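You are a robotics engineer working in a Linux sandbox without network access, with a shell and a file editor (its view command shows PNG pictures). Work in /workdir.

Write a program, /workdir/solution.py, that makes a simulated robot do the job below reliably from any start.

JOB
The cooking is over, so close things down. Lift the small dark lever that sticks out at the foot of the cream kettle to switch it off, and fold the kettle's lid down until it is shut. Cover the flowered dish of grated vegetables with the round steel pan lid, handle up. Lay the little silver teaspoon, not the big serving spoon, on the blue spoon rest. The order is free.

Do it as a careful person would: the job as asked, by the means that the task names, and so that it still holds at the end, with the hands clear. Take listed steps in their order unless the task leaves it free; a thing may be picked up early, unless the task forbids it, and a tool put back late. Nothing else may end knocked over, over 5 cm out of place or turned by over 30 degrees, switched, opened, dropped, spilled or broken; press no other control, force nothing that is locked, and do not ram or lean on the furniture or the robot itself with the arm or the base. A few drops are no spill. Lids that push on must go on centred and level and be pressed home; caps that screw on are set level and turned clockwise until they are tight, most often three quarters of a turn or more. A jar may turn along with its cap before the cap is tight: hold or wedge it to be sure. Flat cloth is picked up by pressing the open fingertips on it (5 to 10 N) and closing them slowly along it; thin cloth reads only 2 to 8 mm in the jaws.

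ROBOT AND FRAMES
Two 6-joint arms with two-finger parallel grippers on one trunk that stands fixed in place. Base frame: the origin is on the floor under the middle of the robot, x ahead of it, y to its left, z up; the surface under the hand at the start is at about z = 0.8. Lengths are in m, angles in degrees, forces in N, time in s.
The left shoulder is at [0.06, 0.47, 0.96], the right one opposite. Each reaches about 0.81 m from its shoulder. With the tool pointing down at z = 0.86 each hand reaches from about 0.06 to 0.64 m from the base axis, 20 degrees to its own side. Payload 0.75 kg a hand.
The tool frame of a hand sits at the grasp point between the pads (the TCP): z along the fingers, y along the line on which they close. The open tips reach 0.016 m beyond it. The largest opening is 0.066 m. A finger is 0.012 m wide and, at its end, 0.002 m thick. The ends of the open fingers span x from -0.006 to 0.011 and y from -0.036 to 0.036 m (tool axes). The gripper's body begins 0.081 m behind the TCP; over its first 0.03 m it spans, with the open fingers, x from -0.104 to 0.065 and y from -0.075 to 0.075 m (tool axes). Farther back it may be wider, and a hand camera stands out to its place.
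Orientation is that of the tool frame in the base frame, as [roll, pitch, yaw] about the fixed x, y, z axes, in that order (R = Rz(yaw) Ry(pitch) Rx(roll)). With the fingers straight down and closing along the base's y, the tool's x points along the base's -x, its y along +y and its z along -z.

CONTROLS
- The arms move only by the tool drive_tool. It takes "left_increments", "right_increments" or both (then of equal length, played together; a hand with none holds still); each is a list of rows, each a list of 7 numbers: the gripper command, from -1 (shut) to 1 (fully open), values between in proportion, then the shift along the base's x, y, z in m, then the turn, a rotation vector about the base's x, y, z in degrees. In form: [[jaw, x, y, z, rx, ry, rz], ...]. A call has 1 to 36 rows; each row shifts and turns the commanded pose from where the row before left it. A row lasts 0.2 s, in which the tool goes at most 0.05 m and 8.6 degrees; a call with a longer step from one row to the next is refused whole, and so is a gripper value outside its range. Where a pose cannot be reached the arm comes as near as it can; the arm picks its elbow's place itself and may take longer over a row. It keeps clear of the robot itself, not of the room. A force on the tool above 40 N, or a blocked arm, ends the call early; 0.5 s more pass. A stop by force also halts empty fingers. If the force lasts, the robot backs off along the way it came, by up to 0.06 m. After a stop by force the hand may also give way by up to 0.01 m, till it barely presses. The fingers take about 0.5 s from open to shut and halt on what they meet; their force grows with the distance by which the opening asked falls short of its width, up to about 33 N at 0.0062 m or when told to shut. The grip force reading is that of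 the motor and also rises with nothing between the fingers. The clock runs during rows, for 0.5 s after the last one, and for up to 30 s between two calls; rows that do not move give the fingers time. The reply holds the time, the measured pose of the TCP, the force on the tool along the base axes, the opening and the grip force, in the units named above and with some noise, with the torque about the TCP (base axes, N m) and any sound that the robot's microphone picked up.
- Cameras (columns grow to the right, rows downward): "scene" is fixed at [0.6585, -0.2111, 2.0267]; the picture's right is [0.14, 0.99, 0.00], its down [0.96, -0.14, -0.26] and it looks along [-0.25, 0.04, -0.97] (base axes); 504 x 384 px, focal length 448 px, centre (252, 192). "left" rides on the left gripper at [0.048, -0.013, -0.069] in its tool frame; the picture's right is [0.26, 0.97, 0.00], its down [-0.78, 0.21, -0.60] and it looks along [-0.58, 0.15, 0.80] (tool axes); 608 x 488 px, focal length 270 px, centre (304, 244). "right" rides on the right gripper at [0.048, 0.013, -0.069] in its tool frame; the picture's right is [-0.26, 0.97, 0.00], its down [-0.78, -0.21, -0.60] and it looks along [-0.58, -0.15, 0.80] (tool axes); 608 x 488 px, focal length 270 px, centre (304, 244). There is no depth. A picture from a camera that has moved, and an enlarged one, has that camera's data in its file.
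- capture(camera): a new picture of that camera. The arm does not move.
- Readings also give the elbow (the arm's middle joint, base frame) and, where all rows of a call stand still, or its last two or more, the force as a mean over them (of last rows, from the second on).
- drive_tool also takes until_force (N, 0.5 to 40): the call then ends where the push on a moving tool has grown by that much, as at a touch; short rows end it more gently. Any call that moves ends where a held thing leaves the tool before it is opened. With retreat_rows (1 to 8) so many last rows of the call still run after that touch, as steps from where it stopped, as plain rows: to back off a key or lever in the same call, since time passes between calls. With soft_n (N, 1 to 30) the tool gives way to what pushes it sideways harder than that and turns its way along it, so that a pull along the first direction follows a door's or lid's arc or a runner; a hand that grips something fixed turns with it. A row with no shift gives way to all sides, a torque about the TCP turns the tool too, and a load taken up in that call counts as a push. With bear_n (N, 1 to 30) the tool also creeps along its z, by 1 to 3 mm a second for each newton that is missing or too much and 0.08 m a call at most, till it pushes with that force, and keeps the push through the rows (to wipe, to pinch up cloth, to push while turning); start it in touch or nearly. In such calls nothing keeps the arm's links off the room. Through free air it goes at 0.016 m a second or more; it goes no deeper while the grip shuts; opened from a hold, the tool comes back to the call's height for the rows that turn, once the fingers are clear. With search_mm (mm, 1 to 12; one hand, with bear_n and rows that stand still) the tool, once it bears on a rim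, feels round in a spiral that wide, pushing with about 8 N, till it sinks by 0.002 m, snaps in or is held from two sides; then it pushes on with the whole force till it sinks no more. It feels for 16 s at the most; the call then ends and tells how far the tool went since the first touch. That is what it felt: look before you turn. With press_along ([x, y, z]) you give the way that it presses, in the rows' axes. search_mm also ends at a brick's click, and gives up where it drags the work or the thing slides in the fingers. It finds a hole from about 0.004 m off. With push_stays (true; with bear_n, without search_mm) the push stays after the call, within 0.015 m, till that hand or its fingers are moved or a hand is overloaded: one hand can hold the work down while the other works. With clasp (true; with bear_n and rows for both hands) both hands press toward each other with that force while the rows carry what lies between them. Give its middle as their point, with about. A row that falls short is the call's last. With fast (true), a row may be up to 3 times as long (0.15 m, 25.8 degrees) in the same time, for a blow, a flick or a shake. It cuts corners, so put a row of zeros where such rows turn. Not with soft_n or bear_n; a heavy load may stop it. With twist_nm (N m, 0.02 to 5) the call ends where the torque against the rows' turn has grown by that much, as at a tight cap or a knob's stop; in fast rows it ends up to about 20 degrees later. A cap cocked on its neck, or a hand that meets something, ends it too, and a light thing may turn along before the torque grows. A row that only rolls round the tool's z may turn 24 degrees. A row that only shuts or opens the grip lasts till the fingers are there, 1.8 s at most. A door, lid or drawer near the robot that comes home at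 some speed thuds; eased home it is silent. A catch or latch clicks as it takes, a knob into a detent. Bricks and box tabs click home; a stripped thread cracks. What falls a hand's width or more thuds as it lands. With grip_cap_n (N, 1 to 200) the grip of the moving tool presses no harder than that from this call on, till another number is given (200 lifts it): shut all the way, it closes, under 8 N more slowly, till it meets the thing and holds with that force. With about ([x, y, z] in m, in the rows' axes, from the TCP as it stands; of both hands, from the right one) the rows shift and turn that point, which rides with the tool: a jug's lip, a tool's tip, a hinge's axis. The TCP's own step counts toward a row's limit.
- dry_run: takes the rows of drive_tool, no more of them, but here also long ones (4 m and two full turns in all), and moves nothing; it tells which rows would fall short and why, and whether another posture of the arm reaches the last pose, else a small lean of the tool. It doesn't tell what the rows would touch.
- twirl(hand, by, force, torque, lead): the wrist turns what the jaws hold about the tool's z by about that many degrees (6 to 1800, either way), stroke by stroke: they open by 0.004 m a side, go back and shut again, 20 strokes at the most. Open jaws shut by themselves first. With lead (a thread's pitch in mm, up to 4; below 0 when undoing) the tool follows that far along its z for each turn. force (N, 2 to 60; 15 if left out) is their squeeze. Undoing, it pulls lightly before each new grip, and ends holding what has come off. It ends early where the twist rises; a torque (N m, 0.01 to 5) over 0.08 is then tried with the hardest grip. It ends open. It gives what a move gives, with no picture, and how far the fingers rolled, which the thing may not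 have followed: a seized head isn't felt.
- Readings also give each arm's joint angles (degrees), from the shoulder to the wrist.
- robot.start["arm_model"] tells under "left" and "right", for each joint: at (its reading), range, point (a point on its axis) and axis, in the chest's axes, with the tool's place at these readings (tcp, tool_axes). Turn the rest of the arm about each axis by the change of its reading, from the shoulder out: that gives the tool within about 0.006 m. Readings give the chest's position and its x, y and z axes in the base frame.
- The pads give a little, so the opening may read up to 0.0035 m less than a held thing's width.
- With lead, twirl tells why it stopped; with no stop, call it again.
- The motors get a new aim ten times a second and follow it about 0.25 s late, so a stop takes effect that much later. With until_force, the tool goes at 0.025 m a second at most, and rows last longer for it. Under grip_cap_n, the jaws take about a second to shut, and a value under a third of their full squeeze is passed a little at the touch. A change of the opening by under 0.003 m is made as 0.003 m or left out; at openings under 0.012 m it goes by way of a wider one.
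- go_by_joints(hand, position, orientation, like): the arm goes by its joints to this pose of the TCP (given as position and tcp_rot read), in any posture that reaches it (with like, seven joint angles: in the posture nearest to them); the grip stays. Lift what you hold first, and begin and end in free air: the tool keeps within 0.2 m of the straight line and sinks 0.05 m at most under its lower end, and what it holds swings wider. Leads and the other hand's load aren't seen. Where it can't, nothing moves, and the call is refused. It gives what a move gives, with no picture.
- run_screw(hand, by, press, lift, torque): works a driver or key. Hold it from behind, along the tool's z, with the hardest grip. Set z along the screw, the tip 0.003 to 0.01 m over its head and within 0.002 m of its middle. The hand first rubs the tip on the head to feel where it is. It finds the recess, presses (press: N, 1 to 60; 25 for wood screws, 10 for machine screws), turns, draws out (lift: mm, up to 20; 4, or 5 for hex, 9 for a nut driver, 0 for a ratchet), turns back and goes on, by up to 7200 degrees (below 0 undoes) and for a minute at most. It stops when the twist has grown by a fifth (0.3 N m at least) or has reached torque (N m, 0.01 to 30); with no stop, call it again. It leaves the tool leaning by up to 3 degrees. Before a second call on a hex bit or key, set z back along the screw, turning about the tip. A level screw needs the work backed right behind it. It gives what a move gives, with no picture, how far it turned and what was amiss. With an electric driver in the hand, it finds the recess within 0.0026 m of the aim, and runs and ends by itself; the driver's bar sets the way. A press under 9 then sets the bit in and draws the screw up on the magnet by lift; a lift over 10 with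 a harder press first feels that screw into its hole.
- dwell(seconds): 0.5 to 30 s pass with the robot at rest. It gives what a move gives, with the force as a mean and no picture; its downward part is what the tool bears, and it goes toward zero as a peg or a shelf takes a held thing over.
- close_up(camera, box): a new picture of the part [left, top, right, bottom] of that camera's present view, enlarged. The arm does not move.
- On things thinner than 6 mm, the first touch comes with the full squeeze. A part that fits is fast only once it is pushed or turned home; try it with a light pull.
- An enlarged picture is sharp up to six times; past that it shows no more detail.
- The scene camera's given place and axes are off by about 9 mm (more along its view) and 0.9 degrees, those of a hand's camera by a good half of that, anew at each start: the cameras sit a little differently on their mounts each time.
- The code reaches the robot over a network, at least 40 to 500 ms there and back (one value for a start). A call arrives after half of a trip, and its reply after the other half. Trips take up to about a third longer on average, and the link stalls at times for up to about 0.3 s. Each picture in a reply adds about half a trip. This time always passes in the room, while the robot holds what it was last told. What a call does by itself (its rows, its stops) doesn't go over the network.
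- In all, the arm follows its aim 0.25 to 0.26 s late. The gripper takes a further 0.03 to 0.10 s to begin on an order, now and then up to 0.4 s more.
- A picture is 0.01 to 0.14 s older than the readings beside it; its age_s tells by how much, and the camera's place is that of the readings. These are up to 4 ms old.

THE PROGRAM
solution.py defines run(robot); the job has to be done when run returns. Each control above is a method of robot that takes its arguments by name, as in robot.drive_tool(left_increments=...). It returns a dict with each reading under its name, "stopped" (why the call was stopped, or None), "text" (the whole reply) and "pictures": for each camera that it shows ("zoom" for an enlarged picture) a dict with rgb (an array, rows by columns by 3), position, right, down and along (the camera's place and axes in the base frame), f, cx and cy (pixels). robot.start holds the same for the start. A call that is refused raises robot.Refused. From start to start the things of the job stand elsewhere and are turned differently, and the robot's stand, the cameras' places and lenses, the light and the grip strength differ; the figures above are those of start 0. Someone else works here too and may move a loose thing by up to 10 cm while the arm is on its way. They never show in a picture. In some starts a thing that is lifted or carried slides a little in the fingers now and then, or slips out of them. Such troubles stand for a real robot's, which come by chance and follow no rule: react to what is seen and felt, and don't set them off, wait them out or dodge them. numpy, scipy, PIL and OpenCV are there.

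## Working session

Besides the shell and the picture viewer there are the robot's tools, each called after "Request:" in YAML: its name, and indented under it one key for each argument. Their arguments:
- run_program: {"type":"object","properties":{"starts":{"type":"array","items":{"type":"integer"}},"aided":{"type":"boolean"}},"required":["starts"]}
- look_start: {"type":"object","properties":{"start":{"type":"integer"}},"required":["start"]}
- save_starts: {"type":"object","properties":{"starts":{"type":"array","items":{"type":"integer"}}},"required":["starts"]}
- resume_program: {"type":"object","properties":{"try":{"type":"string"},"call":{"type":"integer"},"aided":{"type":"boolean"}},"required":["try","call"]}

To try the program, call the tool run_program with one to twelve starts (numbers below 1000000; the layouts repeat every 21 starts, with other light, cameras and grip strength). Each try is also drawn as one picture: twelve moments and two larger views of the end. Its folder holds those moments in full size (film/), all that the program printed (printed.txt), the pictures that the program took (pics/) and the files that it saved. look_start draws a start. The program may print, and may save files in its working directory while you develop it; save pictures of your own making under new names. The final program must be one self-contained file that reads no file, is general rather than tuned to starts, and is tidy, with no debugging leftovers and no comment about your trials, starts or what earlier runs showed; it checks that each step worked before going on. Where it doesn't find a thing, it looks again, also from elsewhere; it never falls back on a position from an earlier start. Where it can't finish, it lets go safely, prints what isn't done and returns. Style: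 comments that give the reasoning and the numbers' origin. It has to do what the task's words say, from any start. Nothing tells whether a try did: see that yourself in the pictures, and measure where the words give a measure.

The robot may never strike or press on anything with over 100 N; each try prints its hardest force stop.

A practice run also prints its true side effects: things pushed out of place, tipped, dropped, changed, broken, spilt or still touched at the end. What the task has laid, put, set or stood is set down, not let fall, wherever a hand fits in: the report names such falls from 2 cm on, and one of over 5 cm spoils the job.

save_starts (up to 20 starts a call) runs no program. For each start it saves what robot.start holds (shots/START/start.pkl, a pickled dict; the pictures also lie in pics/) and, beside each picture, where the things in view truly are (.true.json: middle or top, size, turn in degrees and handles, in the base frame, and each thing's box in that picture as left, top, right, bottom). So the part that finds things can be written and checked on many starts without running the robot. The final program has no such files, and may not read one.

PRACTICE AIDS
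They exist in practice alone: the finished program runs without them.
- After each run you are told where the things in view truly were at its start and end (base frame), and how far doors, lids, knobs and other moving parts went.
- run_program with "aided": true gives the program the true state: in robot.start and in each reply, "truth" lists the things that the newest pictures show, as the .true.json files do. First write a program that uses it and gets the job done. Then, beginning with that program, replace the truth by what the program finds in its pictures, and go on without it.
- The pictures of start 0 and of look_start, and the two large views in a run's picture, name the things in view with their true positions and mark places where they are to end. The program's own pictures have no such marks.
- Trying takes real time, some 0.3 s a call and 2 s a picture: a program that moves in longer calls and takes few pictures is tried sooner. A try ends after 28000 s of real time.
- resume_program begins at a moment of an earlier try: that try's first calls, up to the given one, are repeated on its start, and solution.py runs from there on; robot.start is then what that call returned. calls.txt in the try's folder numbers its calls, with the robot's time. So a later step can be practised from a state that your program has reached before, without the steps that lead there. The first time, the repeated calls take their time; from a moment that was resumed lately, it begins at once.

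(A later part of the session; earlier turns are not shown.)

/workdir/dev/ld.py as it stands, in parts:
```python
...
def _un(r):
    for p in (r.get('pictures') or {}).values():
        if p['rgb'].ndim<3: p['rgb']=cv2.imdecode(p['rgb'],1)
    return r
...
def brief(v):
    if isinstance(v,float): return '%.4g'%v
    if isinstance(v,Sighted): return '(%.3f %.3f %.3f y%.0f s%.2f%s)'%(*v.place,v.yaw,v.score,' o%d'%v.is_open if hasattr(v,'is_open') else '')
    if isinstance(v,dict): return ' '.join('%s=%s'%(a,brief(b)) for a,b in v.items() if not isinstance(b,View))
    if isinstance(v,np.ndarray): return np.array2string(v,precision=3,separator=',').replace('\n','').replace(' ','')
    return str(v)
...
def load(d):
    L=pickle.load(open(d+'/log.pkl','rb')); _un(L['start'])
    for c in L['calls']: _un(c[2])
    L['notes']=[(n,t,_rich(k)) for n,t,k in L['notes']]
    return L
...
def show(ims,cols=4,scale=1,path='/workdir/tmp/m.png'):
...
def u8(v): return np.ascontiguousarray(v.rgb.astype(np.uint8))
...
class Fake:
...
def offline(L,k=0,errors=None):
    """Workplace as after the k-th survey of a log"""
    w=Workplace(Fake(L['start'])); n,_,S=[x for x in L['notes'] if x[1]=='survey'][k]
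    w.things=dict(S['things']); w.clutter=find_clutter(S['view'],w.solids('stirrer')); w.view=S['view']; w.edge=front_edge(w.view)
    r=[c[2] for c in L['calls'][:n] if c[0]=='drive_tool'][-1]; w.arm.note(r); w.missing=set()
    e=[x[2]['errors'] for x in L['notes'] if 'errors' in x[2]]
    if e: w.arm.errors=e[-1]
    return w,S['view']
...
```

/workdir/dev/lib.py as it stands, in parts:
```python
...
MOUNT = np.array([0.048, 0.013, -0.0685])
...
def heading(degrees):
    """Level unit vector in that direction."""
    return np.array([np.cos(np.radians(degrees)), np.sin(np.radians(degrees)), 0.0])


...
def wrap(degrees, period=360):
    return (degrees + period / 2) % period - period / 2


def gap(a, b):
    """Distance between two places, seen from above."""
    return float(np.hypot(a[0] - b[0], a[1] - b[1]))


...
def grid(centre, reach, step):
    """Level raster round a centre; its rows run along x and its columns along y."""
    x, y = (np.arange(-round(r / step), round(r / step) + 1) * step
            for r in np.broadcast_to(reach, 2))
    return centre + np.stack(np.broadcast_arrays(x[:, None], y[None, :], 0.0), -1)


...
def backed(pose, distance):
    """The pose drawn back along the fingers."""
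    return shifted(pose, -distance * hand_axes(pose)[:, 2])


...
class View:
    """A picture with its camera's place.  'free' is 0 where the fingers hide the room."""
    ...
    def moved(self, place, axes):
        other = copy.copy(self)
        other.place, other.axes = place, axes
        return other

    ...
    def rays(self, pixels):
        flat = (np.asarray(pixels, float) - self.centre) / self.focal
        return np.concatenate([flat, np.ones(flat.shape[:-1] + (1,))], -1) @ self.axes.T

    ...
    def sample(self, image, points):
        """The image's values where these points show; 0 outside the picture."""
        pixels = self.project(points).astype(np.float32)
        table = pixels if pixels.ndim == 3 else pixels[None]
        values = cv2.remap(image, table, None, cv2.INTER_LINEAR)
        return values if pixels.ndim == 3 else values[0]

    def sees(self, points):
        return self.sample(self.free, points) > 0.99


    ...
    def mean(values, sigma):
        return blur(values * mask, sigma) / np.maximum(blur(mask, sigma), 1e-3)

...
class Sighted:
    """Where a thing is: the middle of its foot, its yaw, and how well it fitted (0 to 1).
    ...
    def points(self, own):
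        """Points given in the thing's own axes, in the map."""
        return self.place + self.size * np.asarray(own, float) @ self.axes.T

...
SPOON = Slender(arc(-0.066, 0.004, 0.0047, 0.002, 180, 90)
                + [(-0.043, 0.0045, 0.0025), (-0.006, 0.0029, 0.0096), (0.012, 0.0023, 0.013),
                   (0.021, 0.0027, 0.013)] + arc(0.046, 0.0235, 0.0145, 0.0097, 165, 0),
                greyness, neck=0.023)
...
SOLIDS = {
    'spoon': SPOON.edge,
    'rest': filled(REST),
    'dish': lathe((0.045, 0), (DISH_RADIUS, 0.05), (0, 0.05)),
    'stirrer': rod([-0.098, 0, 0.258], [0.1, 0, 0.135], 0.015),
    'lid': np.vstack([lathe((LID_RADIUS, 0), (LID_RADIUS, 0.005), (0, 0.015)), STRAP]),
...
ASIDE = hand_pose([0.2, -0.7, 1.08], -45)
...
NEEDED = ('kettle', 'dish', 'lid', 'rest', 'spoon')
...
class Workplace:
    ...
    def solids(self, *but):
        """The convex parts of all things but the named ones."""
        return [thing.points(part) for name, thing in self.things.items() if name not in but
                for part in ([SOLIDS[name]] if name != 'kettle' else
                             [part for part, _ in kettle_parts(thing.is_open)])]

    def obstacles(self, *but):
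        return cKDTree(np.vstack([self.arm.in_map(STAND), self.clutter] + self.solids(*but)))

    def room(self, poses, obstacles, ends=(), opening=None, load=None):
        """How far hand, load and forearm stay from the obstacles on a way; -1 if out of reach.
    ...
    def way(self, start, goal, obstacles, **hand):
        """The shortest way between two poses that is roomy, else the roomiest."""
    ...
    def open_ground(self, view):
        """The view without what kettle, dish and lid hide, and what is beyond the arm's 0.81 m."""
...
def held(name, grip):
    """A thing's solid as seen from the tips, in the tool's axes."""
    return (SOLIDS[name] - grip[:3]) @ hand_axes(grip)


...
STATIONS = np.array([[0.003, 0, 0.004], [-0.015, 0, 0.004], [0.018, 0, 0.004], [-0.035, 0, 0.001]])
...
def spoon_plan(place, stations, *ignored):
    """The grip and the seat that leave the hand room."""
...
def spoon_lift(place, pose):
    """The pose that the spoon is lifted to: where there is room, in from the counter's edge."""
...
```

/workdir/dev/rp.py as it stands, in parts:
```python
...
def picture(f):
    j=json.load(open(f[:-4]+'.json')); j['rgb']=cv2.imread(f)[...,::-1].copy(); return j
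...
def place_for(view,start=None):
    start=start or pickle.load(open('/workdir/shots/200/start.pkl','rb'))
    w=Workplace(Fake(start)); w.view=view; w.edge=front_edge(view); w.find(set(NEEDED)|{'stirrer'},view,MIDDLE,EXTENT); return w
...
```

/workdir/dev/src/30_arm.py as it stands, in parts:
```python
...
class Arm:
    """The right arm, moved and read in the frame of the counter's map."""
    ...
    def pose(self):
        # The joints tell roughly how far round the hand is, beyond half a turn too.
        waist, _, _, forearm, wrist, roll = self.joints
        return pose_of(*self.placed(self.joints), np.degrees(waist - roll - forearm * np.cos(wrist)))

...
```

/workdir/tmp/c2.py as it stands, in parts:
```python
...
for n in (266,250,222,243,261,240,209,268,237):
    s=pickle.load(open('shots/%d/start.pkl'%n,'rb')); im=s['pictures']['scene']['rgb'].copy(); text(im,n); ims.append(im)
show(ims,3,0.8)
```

View /workdir/tmp/m.png

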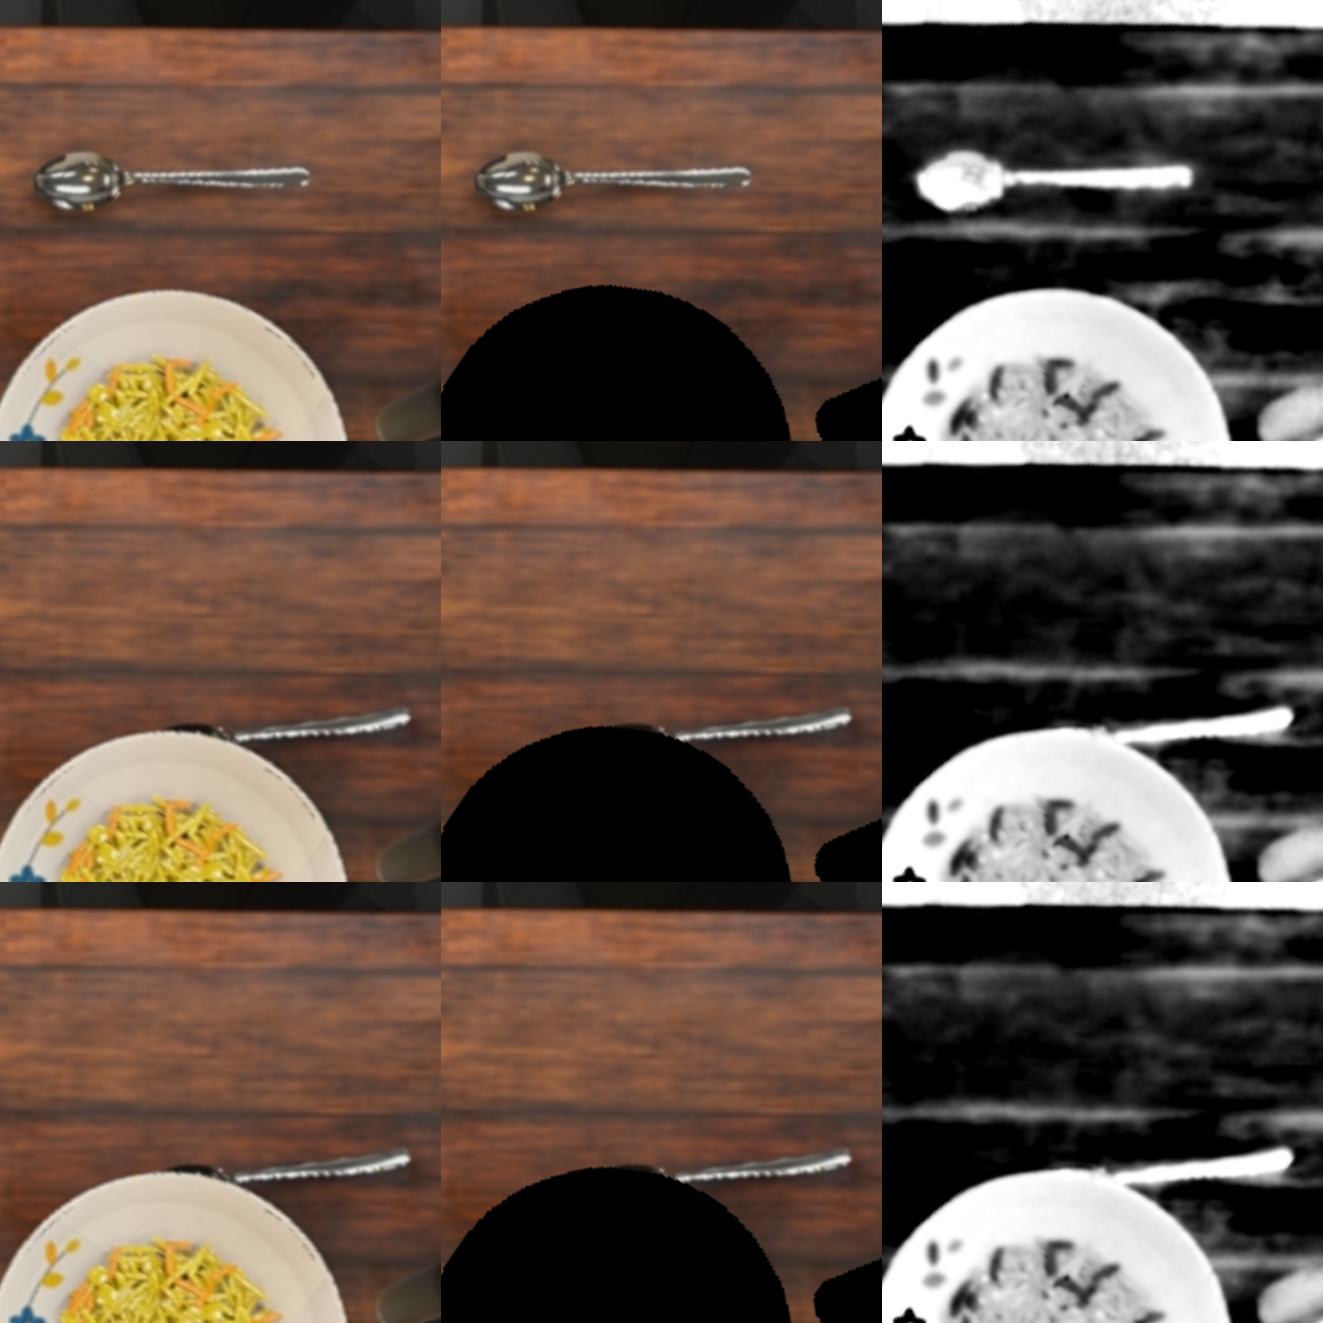

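```bash
cd /workdir && python3 - <<'E'
import sys; sys.path.insert(0,'dev')
from rp import *
d='runs/030_start1001/pics/'
show([picture(d+'%03d_right.png'%n)['rgb'] for n in (26,31,49,57,66,74)],3,0.85)
E
```

```text
(no output)
```

View /workdir/tmp/m.png

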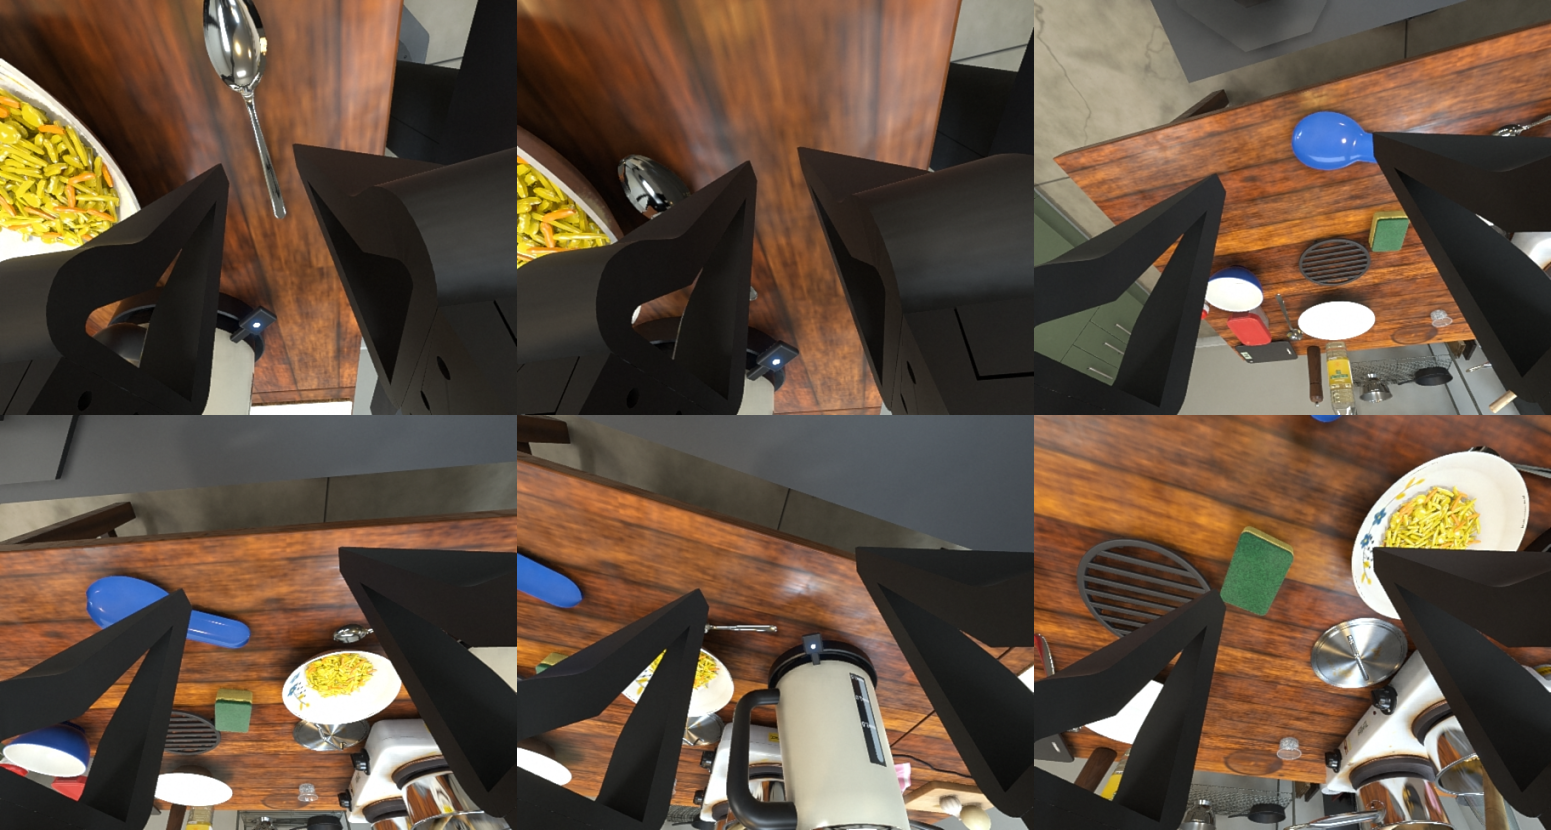

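```bash
cd /workdir; cat tmp/feas.py; cat dev/t_drop.py; python3 - <<'E'
import pickle
S=pickle.load(open('/workdir/tmp/surveys2.pkl','rb')) if 0 else None
E
ls -la tmp/*.pkl; ls runs | sed 's/_start.*//' | uniq -c | tr '\n' ' '
```

```text
import sys; sys.path.insert(0,'dev')
from ld import *
from multiprocessing import Pool
cv2.setNumThreads(1)
class Stop(Exception): pass
def job(a):
    d,name,N=a
    L=load(d); w,view=offline(L,0); rng=np.random.default_rng(hash(d[-3:])%1000); out=[]
    th=w.things[name]; edge=w.arm.in_map(np.array([0.215,0,0.8]))[0]
    others=cKDTree(np.vstack([w.clutter]+[s[s[:,2]<0.86] for s in w.solids(name,'stirrer')])[:,:2])
    def stop(*a,**k): raise Stop()
    M=[]
    lib.mark=lambda t,**k:M.append((t,k))
    def pick(place,nm,outline,grip,opening):
        t=place.things[nm]; place.way(ASIDE,backed(t.pose(grip),0.05),place.obstacles(),opening=max(opening,0.03)); raise Stop()
    lib.pick_up=pick
    while len(out)<N:
        p=th.place+rng.uniform(0.04,0.1)*heading(rng.uniform(0,360)); s=Sighted(p,th.yaw+rng.uniform(-15,15))
        pts=s.points(SOLIDS[name])
        if others.query(pts[:,:2])[0].min()<0.005 or p[0]<edge+0.02 or gap(p,w.arm.chain.shoulder)>0.76: continue
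        w.things[name]=s; M.clear(); t=time.time()
        try: (lay_spoon if name=='spoon' else cover_dish)(w)
        except Stop: r='ok'
        except Trouble as e: r=str(e)
        out.append((d,s,r,[round(k['room'],3) for t_,k in M if t_=='room'],[k for t_,k in M if t_=='plan'],time.time()-t))
    return out
if __name__=='__main__':
    name=sys.argv[1]; N=int(sys.argv[2])
    D=runs(13)+[d for d in runs(12) if not d.endswith(('t0','t5'))]
    with Pool(2) as p: R=sum(p.map(job,[(d,name,N) for d in D]),[])
    pickle.dump(R,open('tmp/feas_%s.pkl'%name,'wb'))
    print(len(R),'bad',sum(r[2]!='ok' for r in R),'time max',max(r[5] for r in R))
    for r in R:
        if r[2]!='ok' or min(r[3])<0.006: print(r[0][-8:],brief(r[1]),r[2],r[3],brief(r[4][0]) if r[4] else '')

STEPS = (STEPS[0],)
TRIES = 4
_travel = Workplace.travel
_dropped = set()
def _drop_travel(self, goal, but=(), **k):
    name = but[0] if but and len(self.load) else None
    if name and name not in _dropped:
        _dropped.add(name)
        rng = np.random.default_rng(int(1e4 * abs(self.things['lid'].place[0])) + len(name))
        rows = between([self.arm.pose] + self.way(self.arm.pose, goal, self.obstacles(*but)), 0.02)
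        left = rng.uniform(0.02, 0.15) if name == 'lid' else rng.uniform(0.04, 0.08)
        j = int(np.argmin(np.abs(np.linalg.norm((rows - goal)[:, :2], axis=1) - left)))
        self.arm.move(*rows[:j + 1][::-1][::6][::-1], speed=0.1)
        self.arm.set_opening(0.02); self.arm.set_opening(0.0)
        raise Trouble('dropped on purpose %.3f short' % left)
    _travel(self, goal, but, **k)
Workplace.travel = _drop_travel
-rw-r--r-- 1 agent agent     51745 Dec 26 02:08 tmp/feas_lid.pkl
-rw-r--r-- 1 agent agent    331503 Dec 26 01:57 tmp/feas_spoon.pkl
-rw-r--r-- 1 agent agent 219277076 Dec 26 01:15 tmp/lamp.pkl
-rw-r--r-- 1 agent agent      3322 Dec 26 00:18 tmp/mounts.pkl
-rw-r--r-- 1 agent agent      9928 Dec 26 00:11 tmp/reg0.pkl
-rw-r--r-- 1 agent agent      9928 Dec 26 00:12 tmp/reg2.pkl
-rw-r--r-- 1 agent agent      9928 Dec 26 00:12 tmp/reg3.pkl
-rw-r--r-- 1 agent agent      7271 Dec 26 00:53 tmp/res.pkl
-rw-r--r-- 1 agent agent  14819871 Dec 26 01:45 tmp/sp2.pkl
-rw-r--r-- 1 agent agent 114952471 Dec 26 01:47 tmp/surveys.pkl
-rw-r--r-- 1 agent agent 134641455 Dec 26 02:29 tmp/surveys2.pkl
      1 002       1 004       1 005       3 006       2 007       2 008       8 009       1 010       3 011       6 012      12 013       8 014       8 015       3 016       6 017       6 018       6 019       8 020      11 021      12 027      10 028       5 029      11 030 
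```

```bash
cd /workdir && cat > tmp/mv.py <<'E'
import sys; sys.path.insert(0,'dev')
from ld import *
import os
for d in sorted(glob.glob('runs/0[12]*_start*')):
    if not os.path.exists(d+'/log.pkl'): continue
    try: L=pickle.load(open(d+'/log.pkl','rb'))
    except Exception: continue
    last=None; tr=None
    for n,t,k in L['notes']:
        if t=='trouble': tr=k['t']
        if t=='survey':
            if last and tr and 'no longer' in tr:
                for name in k['things']:
                    a,b=last['things'].get(name),k['things'][name]
                    if a and gap(a['place'],b['place'])>0.01:
                        print(d[5:],name,np.round(a['place'][:2],3),'->',np.round(b['place'][:2]-a['place'][:2],3),'%.3f'%gap(a['place'],b['place']),'dyaw %.0f'%wrap(b['yaw']-a['yaw']))
            last=k; tr=None
E
python3 tmp/mv.py
```

```text
011_start4 spoon [ 0.244 -0.137] -> [0.054 0.019] 0.057 dyaw 10
012_start0 spoon [ 0.279 -0.194] -> [0.077 0.015] 0.078 dyaw 12
012_start11 spoon [ 0.337 -0.181] -> [ 0.043 -0.044] 0.062 dyaw -1
013_start0 spoon [ 0.279 -0.194] -> [ 0.073 -0.006] 0.074 dyaw 5
013_start10 spoon [ 0.29  -0.238] -> [ 0.024 -0.068] 0.072 dyaw -1
013_start6 spoon [ 0.298 -0.131] -> [ 0.012 -0.055] 0.057 dyaw -3
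014_start20 lid [ 0.662 -0.114] -> [-0.051 -0.019] 0.054 dyaw 3
014_start20 stirrer [ 0.622 -0.042] -> [0.01  0.017] 0.020 dyaw 1
014_start26 rest [ 0.319 -0.42 ] -> [ 0.022 -0.004] 0.022 dyaw 25
014_start26 spoon [ 0.336 -0.361] -> [ 0.009 -0.008] 0.012 dyaw 13
015_start15 spoon [ 0.332 -0.159] -> [-0.01  -0.082] 0.082 dyaw -1
015_start4 lid [ 0.651 -0.125] -> [ 0.046 -0.045] 0.064 dyaw 3
017_start26 spoon [ 0.238 -0.156] -> [0.037 0.036] 0.052 dyaw 5
017_start46 rest [ 0.406 -0.367] -> [0.036 0.026] 0.044 dyaw 36
018_start28 spoon [ 0.296 -0.101] -> [-0.04   0.022] 0.046 dyaw 5
019_start12 spoon [ 0.329 -0.171] -> [ 0.024 -0.093] 0.096 dyaw -0
019_start13 spoon [ 0.265 -0.178] -> [ 0.042 -0.074] 0.085 dyaw 7
020_start3 spoon [ 0.316 -0.168] -> [-0.002 -0.053] 0.053 dyaw 0
021_start105 spoon [ 0.305 -0.214] -> [ 0.04  -0.061] 0.073 dyaw -2
021_start108 spoon [ 0.313 -0.182] -> [ 0.015 -0.065] 0.066 dyaw 2
028_start111 spoon [ 0.264 -0.129] -> [0.073 0.019] 0.076 dyaw -5
028_start261 spoon [0.243 0.005] -> [ 0.051 -0.036] 0.062 dyaw -2
028_start266 spoon [ 0.308 -0.127] -> [0.028 0.068] 0.074 dyaw 1
029_start200 spoon [ 0.339 -0.193] -> [0.023 0.073] 0.077 dyaw -9
```

```bash
cd /workdir && cat > tmp/lay.py <<'E'
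# first surveys of all logged runs, one per layout
import sys; sys.path.insert(0,'dev')
from ld import *
import os
seen={}
for d in sorted(glob.glob('runs/0[12]*_start*'),reverse=True):
    s=int(d.split('start')[-1].split('_')[0])%21
    if s in seen or not os.path.exists(d+'/log.pkl') or d[5:8] in('029','027'): continue
    try:
        L=load(d); w,view=offline(L,0)
        if set(NEEDED)-set(w.things): continue
    except Exception as e: continue
    w.robot=None; w.view.rgb=w.view.rgb.astype(np.uint8); seen[s]=(d,w)
print(len(seen),[v[0][5:] for v in seen.values()])
pickle.dump(seen,open('tmp/layouts.pkl','wb'))
E
python3 tmp/lay.py
cat > tmp/feas2.py <<'E'
import sys; sys.path.insert(0,'dev')
from ld import *
from multiprocessing import Pool
cv2.setNumThreads(1)
W=pickle.load(open('tmp/layouts.pkl','rb'))
def moves(w,N,rng,margin=0.008):
    th=w.things['spoon']; others=cKDTree(np.vstack([w.clutter]+w.solids('spoon','stirrer'))); out=[]
    while len(out)<N:
        s=Sighted(th.place+rng.uniform(0.05,0.1)*heading(rng.uniform(0,360)),th.yaw+rng.uniform(-12,12)); pts=s.points(SOLIDS['spoon'])
        if others.query(pts)[0].min()<margin or pts[:,0].min()<w.edge or np.linalg.norm(pts-w.things['dish'].place,axis=1).min()<0.05: continue
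        out.append(s)
    return out
if __name__=='__main__':
    R=[]
    for k,(d,w) in W.items():
        g=w.open_ground(w.view)
        for s in moves(w,200,np.random.default_rng(k)):
            seen=g.sees(s.points(SPOON.edge)); R.append(SPOON.parts@(1.0*seen)/SPOON.parts.sum(1))
    R=np.array(R)
    for lo,hi in ((0.95,1.01),(0.7,0.95),(0.4,0.7),(0.2,0.4),(0,0.2)):
        print(lo,hi,'handle %.3f bowl %.3f'%tuple(((R>=lo)&(R<hi)).mean(0)))
    print('both <0.6',(R<0.6).all(1).mean())
E
python3 tmp/feas2.py
```

```text
21 ['028_start297', '028_start283', '028_start280', '028_start266', '028_start261', '028_start250', '028_start111', '028_start110', '028_start109', '021_start113', '021_start107', '021_start106', '021_start105', '019_start13', '019_start12', '018_start38', '017_start11', '015_start20', '015_start16', '015_start15', '012_start18']
0.95 1.01 handle 0.816 bowl 0.839
0.7 0.95 handle 0.085 bowl 0.060
0.4 0.7 handle 0.058 bowl 0.067
0.2 0.4 handle 0.017 bowl 0.019
0 0.2 handle 0.024 bowl 0.015
both <0.6 0.025
```

```bash
cd /workdir && cat > tmp/feas3.py <<'E'
import sys; sys.path.insert(0,'dev'); sys.path.insert(0,'tmp')
from feas2 import *
class Stop(Exception): pass
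def job(k):
    d,w=W[k]; g=w.open_ground(w.view); out=[]; th=w.things['spoon']; w.arm.opening=0.02
    M=[]; lib.mark=lambda t,**k:M.append((t,k))
    for s in moves(w,int(sys.argv[1]),np.random.default_rng(k)):
        vis=SPOON.parts@(1.0*g.sees(s.points(SPOON.edge)))/SPOON.parts.sum(1)
        if vis.min()>0.95: continue
        w.things['spoon']=s; M.clear(); t=time.time(); w.load=np.zeros((0,3)); grip=None; lift=None
        try:
            grip,seat=spoon_plan(w,STATIONS); r='ok'
            w.way(ASIDE,backed(s.pose(grip),0.05),w.obstacles(),opening=0.03)
            w.load=held('spoon',grip); p=s.pose(grip); raised=spoon_lift(w,p)
            lift=w.room([p,raised],w.obstacles('spoon'),opening=0.005)
        except Trouble as e: r=str(e)
        out.append((k,s,vis,r,[round(k['room'],3) for t_,k in M if t_=='room'],grip,lift,time.time()-t))
    w.things['spoon']=th
    return out
if __name__=='__main__':
    with Pool(2) as p: R=sum(p.map(job,list(W)),[])
    pickle.dump(R,open('tmp/feas3.pkl','wb'))
    print(len(R),'of',21*int(sys.argv[1]),'bad',sum(r[3]!='ok' for r in R),'lift<4mm',sum(r[6] is not None and r[6]<0.004 for r in R),'time max',max(r[7] for r in R))
    for r in R:
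        if r[3]!='ok' or r[6]<0.004: print(r[0],brief(r[1]),r[2].round(1),r[3],r[4],brief(r[5]),r[6] and round(r[6],3))
E
timeout 560 python3 tmp/feas3.py 20
```

```text
133 of 420 bad 19 lift<4mm 72 time max 4.685218811035156
10 (0.335 -0.182 0.800 y142 s0.00) [0.9 1. ] ok [0.01, 0.025] [0.003,0.,0.004,0.,0.,-180.] 0.003
10 (0.357 -0.182 0.800 y137 s0.00) [0.5 1. ] ok [0.01, 0.025] [0.003,0.,0.005,-12.,0.,0.] 0.002
10 (0.383 -0.243 0.800 y151 s0.00) [0.7 1. ] ok [0.01, 0.025] [0.018,0.,0.007,-35.,0.,0.] 0.003
7 (0.304 -0.007 0.800 y65 s0.00) [1.  0.8] ok [0.01, 0.025] [0.003,0.,0.005,12.,0.,0.] 0.002
7 (0.405 -0.079 0.800 y77 s0.00) [0.1 0. ] the hand finds no room [] None None
7 (0.409 -0.082 0.800 y63 s0.00) [0. 0.] the hand finds no room [] None None
7 (0.396 -0.075 0.800 y78 s0.00) [0.2 0.1] the hand finds no room [] None None
7 (0.321 -0.019 0.800 y79 s0.00) [1.  0.7] ok [0.01, 0.025] [0.003,0.,0.004,0.,0.,-180.] 0.002
7 (0.371 -0.138 0.800 y74 s0.00) [0.9 0.6] ok [0.01, 0.025] [-0.035,0.,0.003,24.,0.,-180.] 0.001
7 (0.396 -0.086 0.800 y72 s0.00) [0.1 0.2] the hand finds no room [] None None
14 (0.387 -0.177 0.800 y268 s0.00) [0.  0.8] the hand finds no room [] None None
14 (0.378 -0.115 0.800 y266 s0.00) [0.5 0.3] the hand finds no room [] None None
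14 (0.368 -0.061 0.800 y282 s0.00) [1.  0.4] ok [0.01, 0.025] [0.003,0.,0.005,0.,12.,-180.] 0.002
9 (0.321 0.047 0.800 y106 s0.00) [1.  0.9] ok [0.01, 0.025] [0.003,0.,0.007,35.,0.,0.] 0.002
9 (0.329 0.013 0.800 y93 s0.00) [1.  0.8] ok [0.01, 0.025] [0.003,0.,0.004,0.,0.,-180.] 0.002
9 (0.325 0.026 0.800 y103 s0.00) [1.  0.8] ok [0.01, 0.025] [0.003,0.,0.005,12.,0.,-180.] 0.002
19 (0.369 -0.148 0.800 y99 s0.00) [0.2 1. ] the hand finds no room [] None None
19 (0.332 -0.054 0.800 y108 s0.00) [1.  0.7] ok [0.01, 0.025] [0.003,0.,0.005,8.485,-8.485,-180.] 0.002
19 (0.321 -0.040 0.800 y90 s0.00) [1.  0.7] ok [0.01, 0.025] [0.003,0.,0.006,24.,0.,-180.] 0.002
19 (0.360 -0.098 0.800 y102 s0.00) [0.8 1. ] ok [0.01, 0.025] [0.003,0.,0.005,-0.,-12.,-180.] 0.001
19 (0.333 -0.112 0.800 y112 s0.00) [0.9 1. ] ok [0.01, 0.025] [0.003,0.,0.004,0.,0.,-180.] 0.003
19 (0.318 -0.027 0.800 y109 s0.00) [1.  0.9] ok [0.004, 0.025] [-0.035,0.,0.003,24.,0.,0.] 0.002
19 (0.345 -0.171 0.800 y111 s0.00) [0.5 1. ] ok [0.01, 0.025] [0.018,0.,0.006,-24.,0.,0.] 0.001
19 (0.346 -0.065 0.800 y104 s0.00) [1.  0.6] ok [0.01, 0.025] [0.003,0.,0.006,-0.,-24.,-180.] 0.001
19 (0.337 -0.114 0.800 y108 s0.00) [0.9 1. ] ok [0.01, 0.025] [0.003,0.,0.004,0.,0.,-180.] 0.004
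6 (0.314 -0.214 0.800 y53 s0.00) [1.  0.8] ok [0.01, 0.025] [0.003,0.,0.004,0.,0.,-0.] 0.003
8 (0.382 -0.125 0.800 y233 s0.00) [0.1 0.8] the hand finds no room [] None None
8 (0.313 -0.048 0.800 y240 s0.00) [0.9 1. ] ok [0.01, 0.025] [0.003,0.,0.005,-12.,0.,-180.] 0.001
8 (0.304 -0.048 0.800 y236 s0.00) [0.9 1. ] ok [0.01, 0.025] [0.003,0.,0.005,-12.,0.,-180.] 0.004
8 (0.388 -0.135 0.800 y243 s0.00) [0.1 0.6] the hand finds no room [] None None
8 (0.393 -0.146 0.800 y240 s0.00) [0.  0.6] the hand finds no room [] None None
8 (0.347 -0.200 0.800 y240 s0.00) [0.6 1. ] ok [0.01, 0.025] [0.003,0.,0.004,0.,0.,-360.] 0.003
8 (0.370 -0.176 0.800 y234 s0.00) [0.2 1. ] ok [0.01, 0.025] [0.018,0.,0.007,-35.,0.,-180.] 0.001
2 (0.365 -0.100 0.800 y116 s0.00) [0.8 1. ] ok [0.01, 0.025] [0.018,0.,0.007,-35.,0.,0.] 0.003
2 (0.373 0.001 0.800 y100 s0.00) [1.  0.7] ok [0.01, 0.025] [0.003,0.,0.005,-0.,-12.,0.] 0.002
2 (0.360 -0.039 0.800 y114 s0.00) [0.8 1. ] ok [0.01, 0.025] [0.003,0.,0.004,0.,0.,0.] 0.002
2 (0.365 -0.096 0.800 y118 s0.00) [0.7 1. ] ok [0.01, 0.025] [0.018,0.,0.007,-35.,0.,-0.] 0.002
2 (0.375 -0.064 0.800 y112 s0.00) [0.5 1. ] ok [0.01, 0.025] [0.003,0.,0.007,-23.335,-23.335,0.] 0.004
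2 (0.362 -0.045 0.800 y118 s0.00) [0.7 1. ] ok [0.01, 0.025] [0.003,0.,0.005,-12.,0.,0.] 0.001
2 (0.365 -0.081 0.800 y116 s0.00) [0.6 1. ] ok [0.01, 0.025] [0.018,0.,0.006,-24.,0.,0.] 0.001
1 (0.350 0.041 0.800 y275 s0.00) [0.9 0.7] ok [0.01, 0.025] [0.003,0.,0.004,0.,0.,-360.] 0.001
1 (0.358 0.037 0.800 y280 s0.00) [0.9 0.5] ok [0.01, 0.025] [0.003,0.,0.005,0.,12.,-180.] 0.001
1 (0.326 -0.065 0.800 y282 s0.00) [1.  0.5] ok [0.01, 0.025] [-0.015,0.,0.007,35.,0.,-180.] 0.001
1 (0.354 0.016 0.800 y286 s0.00) [1.  0.2] ok [0.01, 0.025] [0.003,0.,0.004,0.,0.,-180.] 0.001
1 (0.346 -0.087 0.800 y272 s0.00) [0.2 0.5] the hand finds no room [] None None
1 (0.338 0.063 0.800 y275 s0.00) [0.7 1. ] ok [0.01, 0.025] [0.003,0.,0.005,-12.,0.,-180.] 0.001
0 (0.398 -0.225 0.800 y248 s0.00) [0.7 1. ] the hand finds no room [] None None
12 (0.388 -0.191 0.800 y276 s0.00) [0.2 0.5] the hand finds no room [] None None
12 (0.353 -0.113 0.800 y288 s0.00) [1.  0.7] ok [0.01, 0.025] [0.003,0.,0.004,0.,0.,-180.] 0.001
12 (0.368 -0.126 0.800 y290 s0.00) [1.  0.3] ok [0.01, 0.025] [0.003,0.,0.006,16.971,16.971,-180.] 0.001
12 (0.385 -0.202 0.800 y291 s0.00) [0.4 0.5] the hand finds no room [] None None
12 (0.384 -0.192 0.800 y275 s0.00) [0.3 0.6] the hand finds no room [] None None
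17 (0.350 -0.109 0.800 y304 s0.00) [1.  0.7] ok [0.01, 0.025] [0.003,0.,0.004,0.,0.,-180.] 0.001
17 (0.355 -0.188 0.800 y310 s0.00) [1.  0.6] ok [0.01, 0.025] [0.003,0.,0.007,35.,0.,-180.] 0.002
17 (0.369 -0.191 0.800 y304 s0.00) [1.  0.5] ok [0.01, 0.025] [-0.015,0.,0.007,35.,0.,-180.] 0.001
17 (0.354 -0.156 0.800 y296 s0.00) [1.  0.7] ok [0.01, 0.025] [0.003,0.,0.006,24.,0.,-180.] 0.002
17 (0.377 -0.182 0.800 y298 s0.00) [0.9 0.4] ok [0.01, 0.025] [-0.035,0.,0.003,24.,0.,-180.] 0.001
17 (0.369 -0.183 0.800 y304 s0.00) [1.  0.4] ok [0.01, 0.025] [-0.015,0.,0.007,35.,0.,-180.] 0.001
17 (0.367 -0.146 0.800 y296 s0.00) [1.  0.4] ok [0.01, 0.025] [0.003,0.,0.006,24.,0.,-180.] 0.001
17 (0.380 -0.221 0.800 y301 s0.00) [1.  0.7] the hand finds no room [0.009] [0.003,0.,0.008,0.,42.,-180.] None
11 (0.373 -0.142 0.800 y164 s0.00) [0.8 1. ] ok [0.01, 0.025] [0.003,0.,0.004,0.,0.,-180.] 0.001
11 (0.396 -0.169 0.800 y146 s0.00) [0.5 1. ] ok [0.01, 0.025] [0.003,0.,0.004,0.,0.,0.] 0.001
11 (0.395 -0.182 0.800 y152 s0.00) [0.5 1. ] ok [0.01, 0.025] [0.003,0.,0.004,0.,0.,0.] 0.002
11 (0.393 -0.146 0.800 y145 s0.00) [0.6 1. ] ok [0.01, 0.025] [0.003,0.,0.004,0.,0.,-180.] 0.001
11 (0.391 -0.175 0.800 y148 s0.00) [0.6 1. ] ok [0.01, 0.025] [0.003,0.,0.004,0.,0.,-180.] 0.001
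11 (0.429 -0.217 0.800 y149 s0.00) [0.1 1. ] ok [0.01, 0.025] [0.018,0.,0.007,-35.,0.,0.] 0.001
11 (0.384 -0.160 0.800 y151 s0.00) [0.7 1. ] ok [0.01, 0.025] [0.003,0.,0.004,0.,0.,-180.] 0.002
11 (0.417 -0.220 0.800 y144 s0.00) [0.3 1. ] ok [0.01, 0.025] [0.018,0.,0.006,-24.,0.,0.] 0.001
11 (0.387 -0.117 0.800 y152 s0.00) [0.8 1. ] ok [0.01, 0.025] [0.003,0.,0.004,0.,0.,-180.] 0.001
11 (0.407 -0.236 0.800 y159 s0.00) [0.5 1. ] ok [0.01, 0.025] [0.003,0.,0.006,-24.,0.,-180.] 0.002
11 (0.399 -0.103 0.800 y147 s0.00) [0.8 1. ] ok [0.01, 0.025] [0.003,0.,0.004,0.,0.,-180.] 0.002
11 (0.376 -0.147 0.800 y154 s0.00) [0.8 1. ] ok [0.01, 0.025] [0.003,0.,0.004,0.,0.,-180.] 0.002
11 (0.383 -0.132 0.800 y148 s0.00) [0.8 1. ] ok [0.01, 0.025] [0.003,0.,0.004,0.,0.,-180.] 0.001
20 (0.302 0.001 0.800 y249 s0.00) [0.8 1. ] ok [0.01, 0.025] [0.003,0.,0.005,-12.,0.,-180.] 0.001
20 (0.299 0.006 0.800 y241 s0.00) [0.7 1. ] ok [0.01, 0.025] [0.003,0.,0.005,-12.,0.,-180.] 0.001
16 (0.366 -0.249 0.800 y69 s0.00) [1.  0.5] ok [0.01, 0.025] [0.003,0.,0.004,0.,0.,0.] 0.002
16 (0.385 -0.228 0.800 y91 s0.00) [1.  0.2] ok [0.01, 0.025] [-0.015,0.,0.006,24.,0.,0.] 0.001
16 (0.356 -0.191 0.800 y77 s0.00) [1.  0.4] ok [0.01, 0.025] [-0.015,0.,0.006,24.,0.,0.] 0.002
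16 (0.362 -0.178 0.800 y86 s0.00) [0.9 0.5] ok [0.01, 0.025] [-0.035,0.,0.004,35.,0.,0.] 0.002
16 (0.350 -0.214 0.800 y79 s0.00) [1.  0.6] ok [0.01, 0.025] [0.003,0.,0.005,12.,0.,-180.] 0.004
15 (0.404 -0.186 0.800 y105 s0.00) [0.  0.4] the hand finds no room [] None None
15 (0.404 -0.185 0.800 y112 s0.00) [0.  0.5] the hand finds no room [] None None
15 (0.387 -0.182 0.800 y128 s0.00) [0.1 1. ] the hand finds no room [] None None
15 (0.364 -0.104 0.800 y118 s0.00) [0.7 1. ] ok [0.01, 0.025] [-0.015,0.,0.006,-24.,0.,0.] 0.003
18 (0.303 -0.228 0.800 y41 s0.00) [1.  0.7] ok [0.01, 0.025] [0.003,0.,0.004,0.,0.,-0.] 0.001
18 (0.335 -0.196 0.800 y51 s0.00) [1.  0.4] ok [0.01, 0.025] [-0.015,0.,0.006,24.,0.,-0.] 0.002
18 (0.288 -0.081 0.800 y64 s0.00) [1.  0.7] ok [0.01, 0.025] [0.003,0.,0.005,12.,0.,0.] 0.002
18 (0.284 -0.091 0.800 y57 s0.00) [1.  0.9] ok [0.01, 0.025] [0.003,0.,0.005,12.,0.,0.] 0.003
18 (0.288 -0.088 0.800 y60 s0.00) [1.  0.8] ok [0.01, 0.025] [0.003,0.,0.005,12.,0.,-0.] 0.003
18 (0.306 -0.229 0.800 y48 s0.00) [1.  0.7] ok [0.01, 0.025] [0.003,0.,0.004,0.,0.,0.] 0.001
18 (0.295 -0.067 0.800 y54 s0.00) [1.  0.5] ok [0.01, 0.025] [0.003,0.,0.006,24.,0.,0.] 0.001
```

```bash
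cd /workdir && python3 - <<'E'
import sys; sys.path.insert(0,'dev')
from ld import *
ims=[]
for s in (200,203,207,211):
    st=pickle.load(open('shots/%d/start.pkl'%s,'rb')); v=View(st['pictures']['scene'])
    r=grid(np.array([0.05,0,0.83]),(0.3,0.35),0.002); im=u8(v) ; im=np.ascontiguousarray(v.sample(v.rgb,r).astype(np.uint8))
    for x in (-0.1,0,0.1,0.2):
        row=int((x+0.25)/0.002); cv2.line(im,(0,row),(20,row),(255,255,0)); cv2.putText(im,str(x),(22,row+4),0,.4,(255,255,0))
    cv2.line(im,(175,0),(175,300),(0,255,0))
    ims.append(im)
show(ims,4,1)
st=pickle.load(open('shots/200/start.pkl','rb')); a=Arm(Fake(st)); v=View(st['pictures']['right']).moved(MOUNT,a.lens)
for px in ((304,0),(0,0),(607,0),(304,90),(304,170),(185,205),(390,155),(0,400),(607,160),(304,244)):
    r=v.rays(px); print(px,'ahead %.0f side %.0f'%(np.degrees(np.arctan2(-r[0],r[2])),np.degrees(np.arctan2(r[1],r[2]))))
E
```

```text
(304, 0) ahead -5 side 1
(0, 0) ahead -17 side -38
(607, 0) ahead 7 side 40
(304, 90) ahead 7 side -2
(304, 170) ahead 21 side -6
(185, 205) ahead 22 side -32
(390, 155) ahead 22 side 13
(0, 400) ahead 58 side -71
(607, 160) ahead 32 side 45
(304, 244) ahead 36 side -11
```

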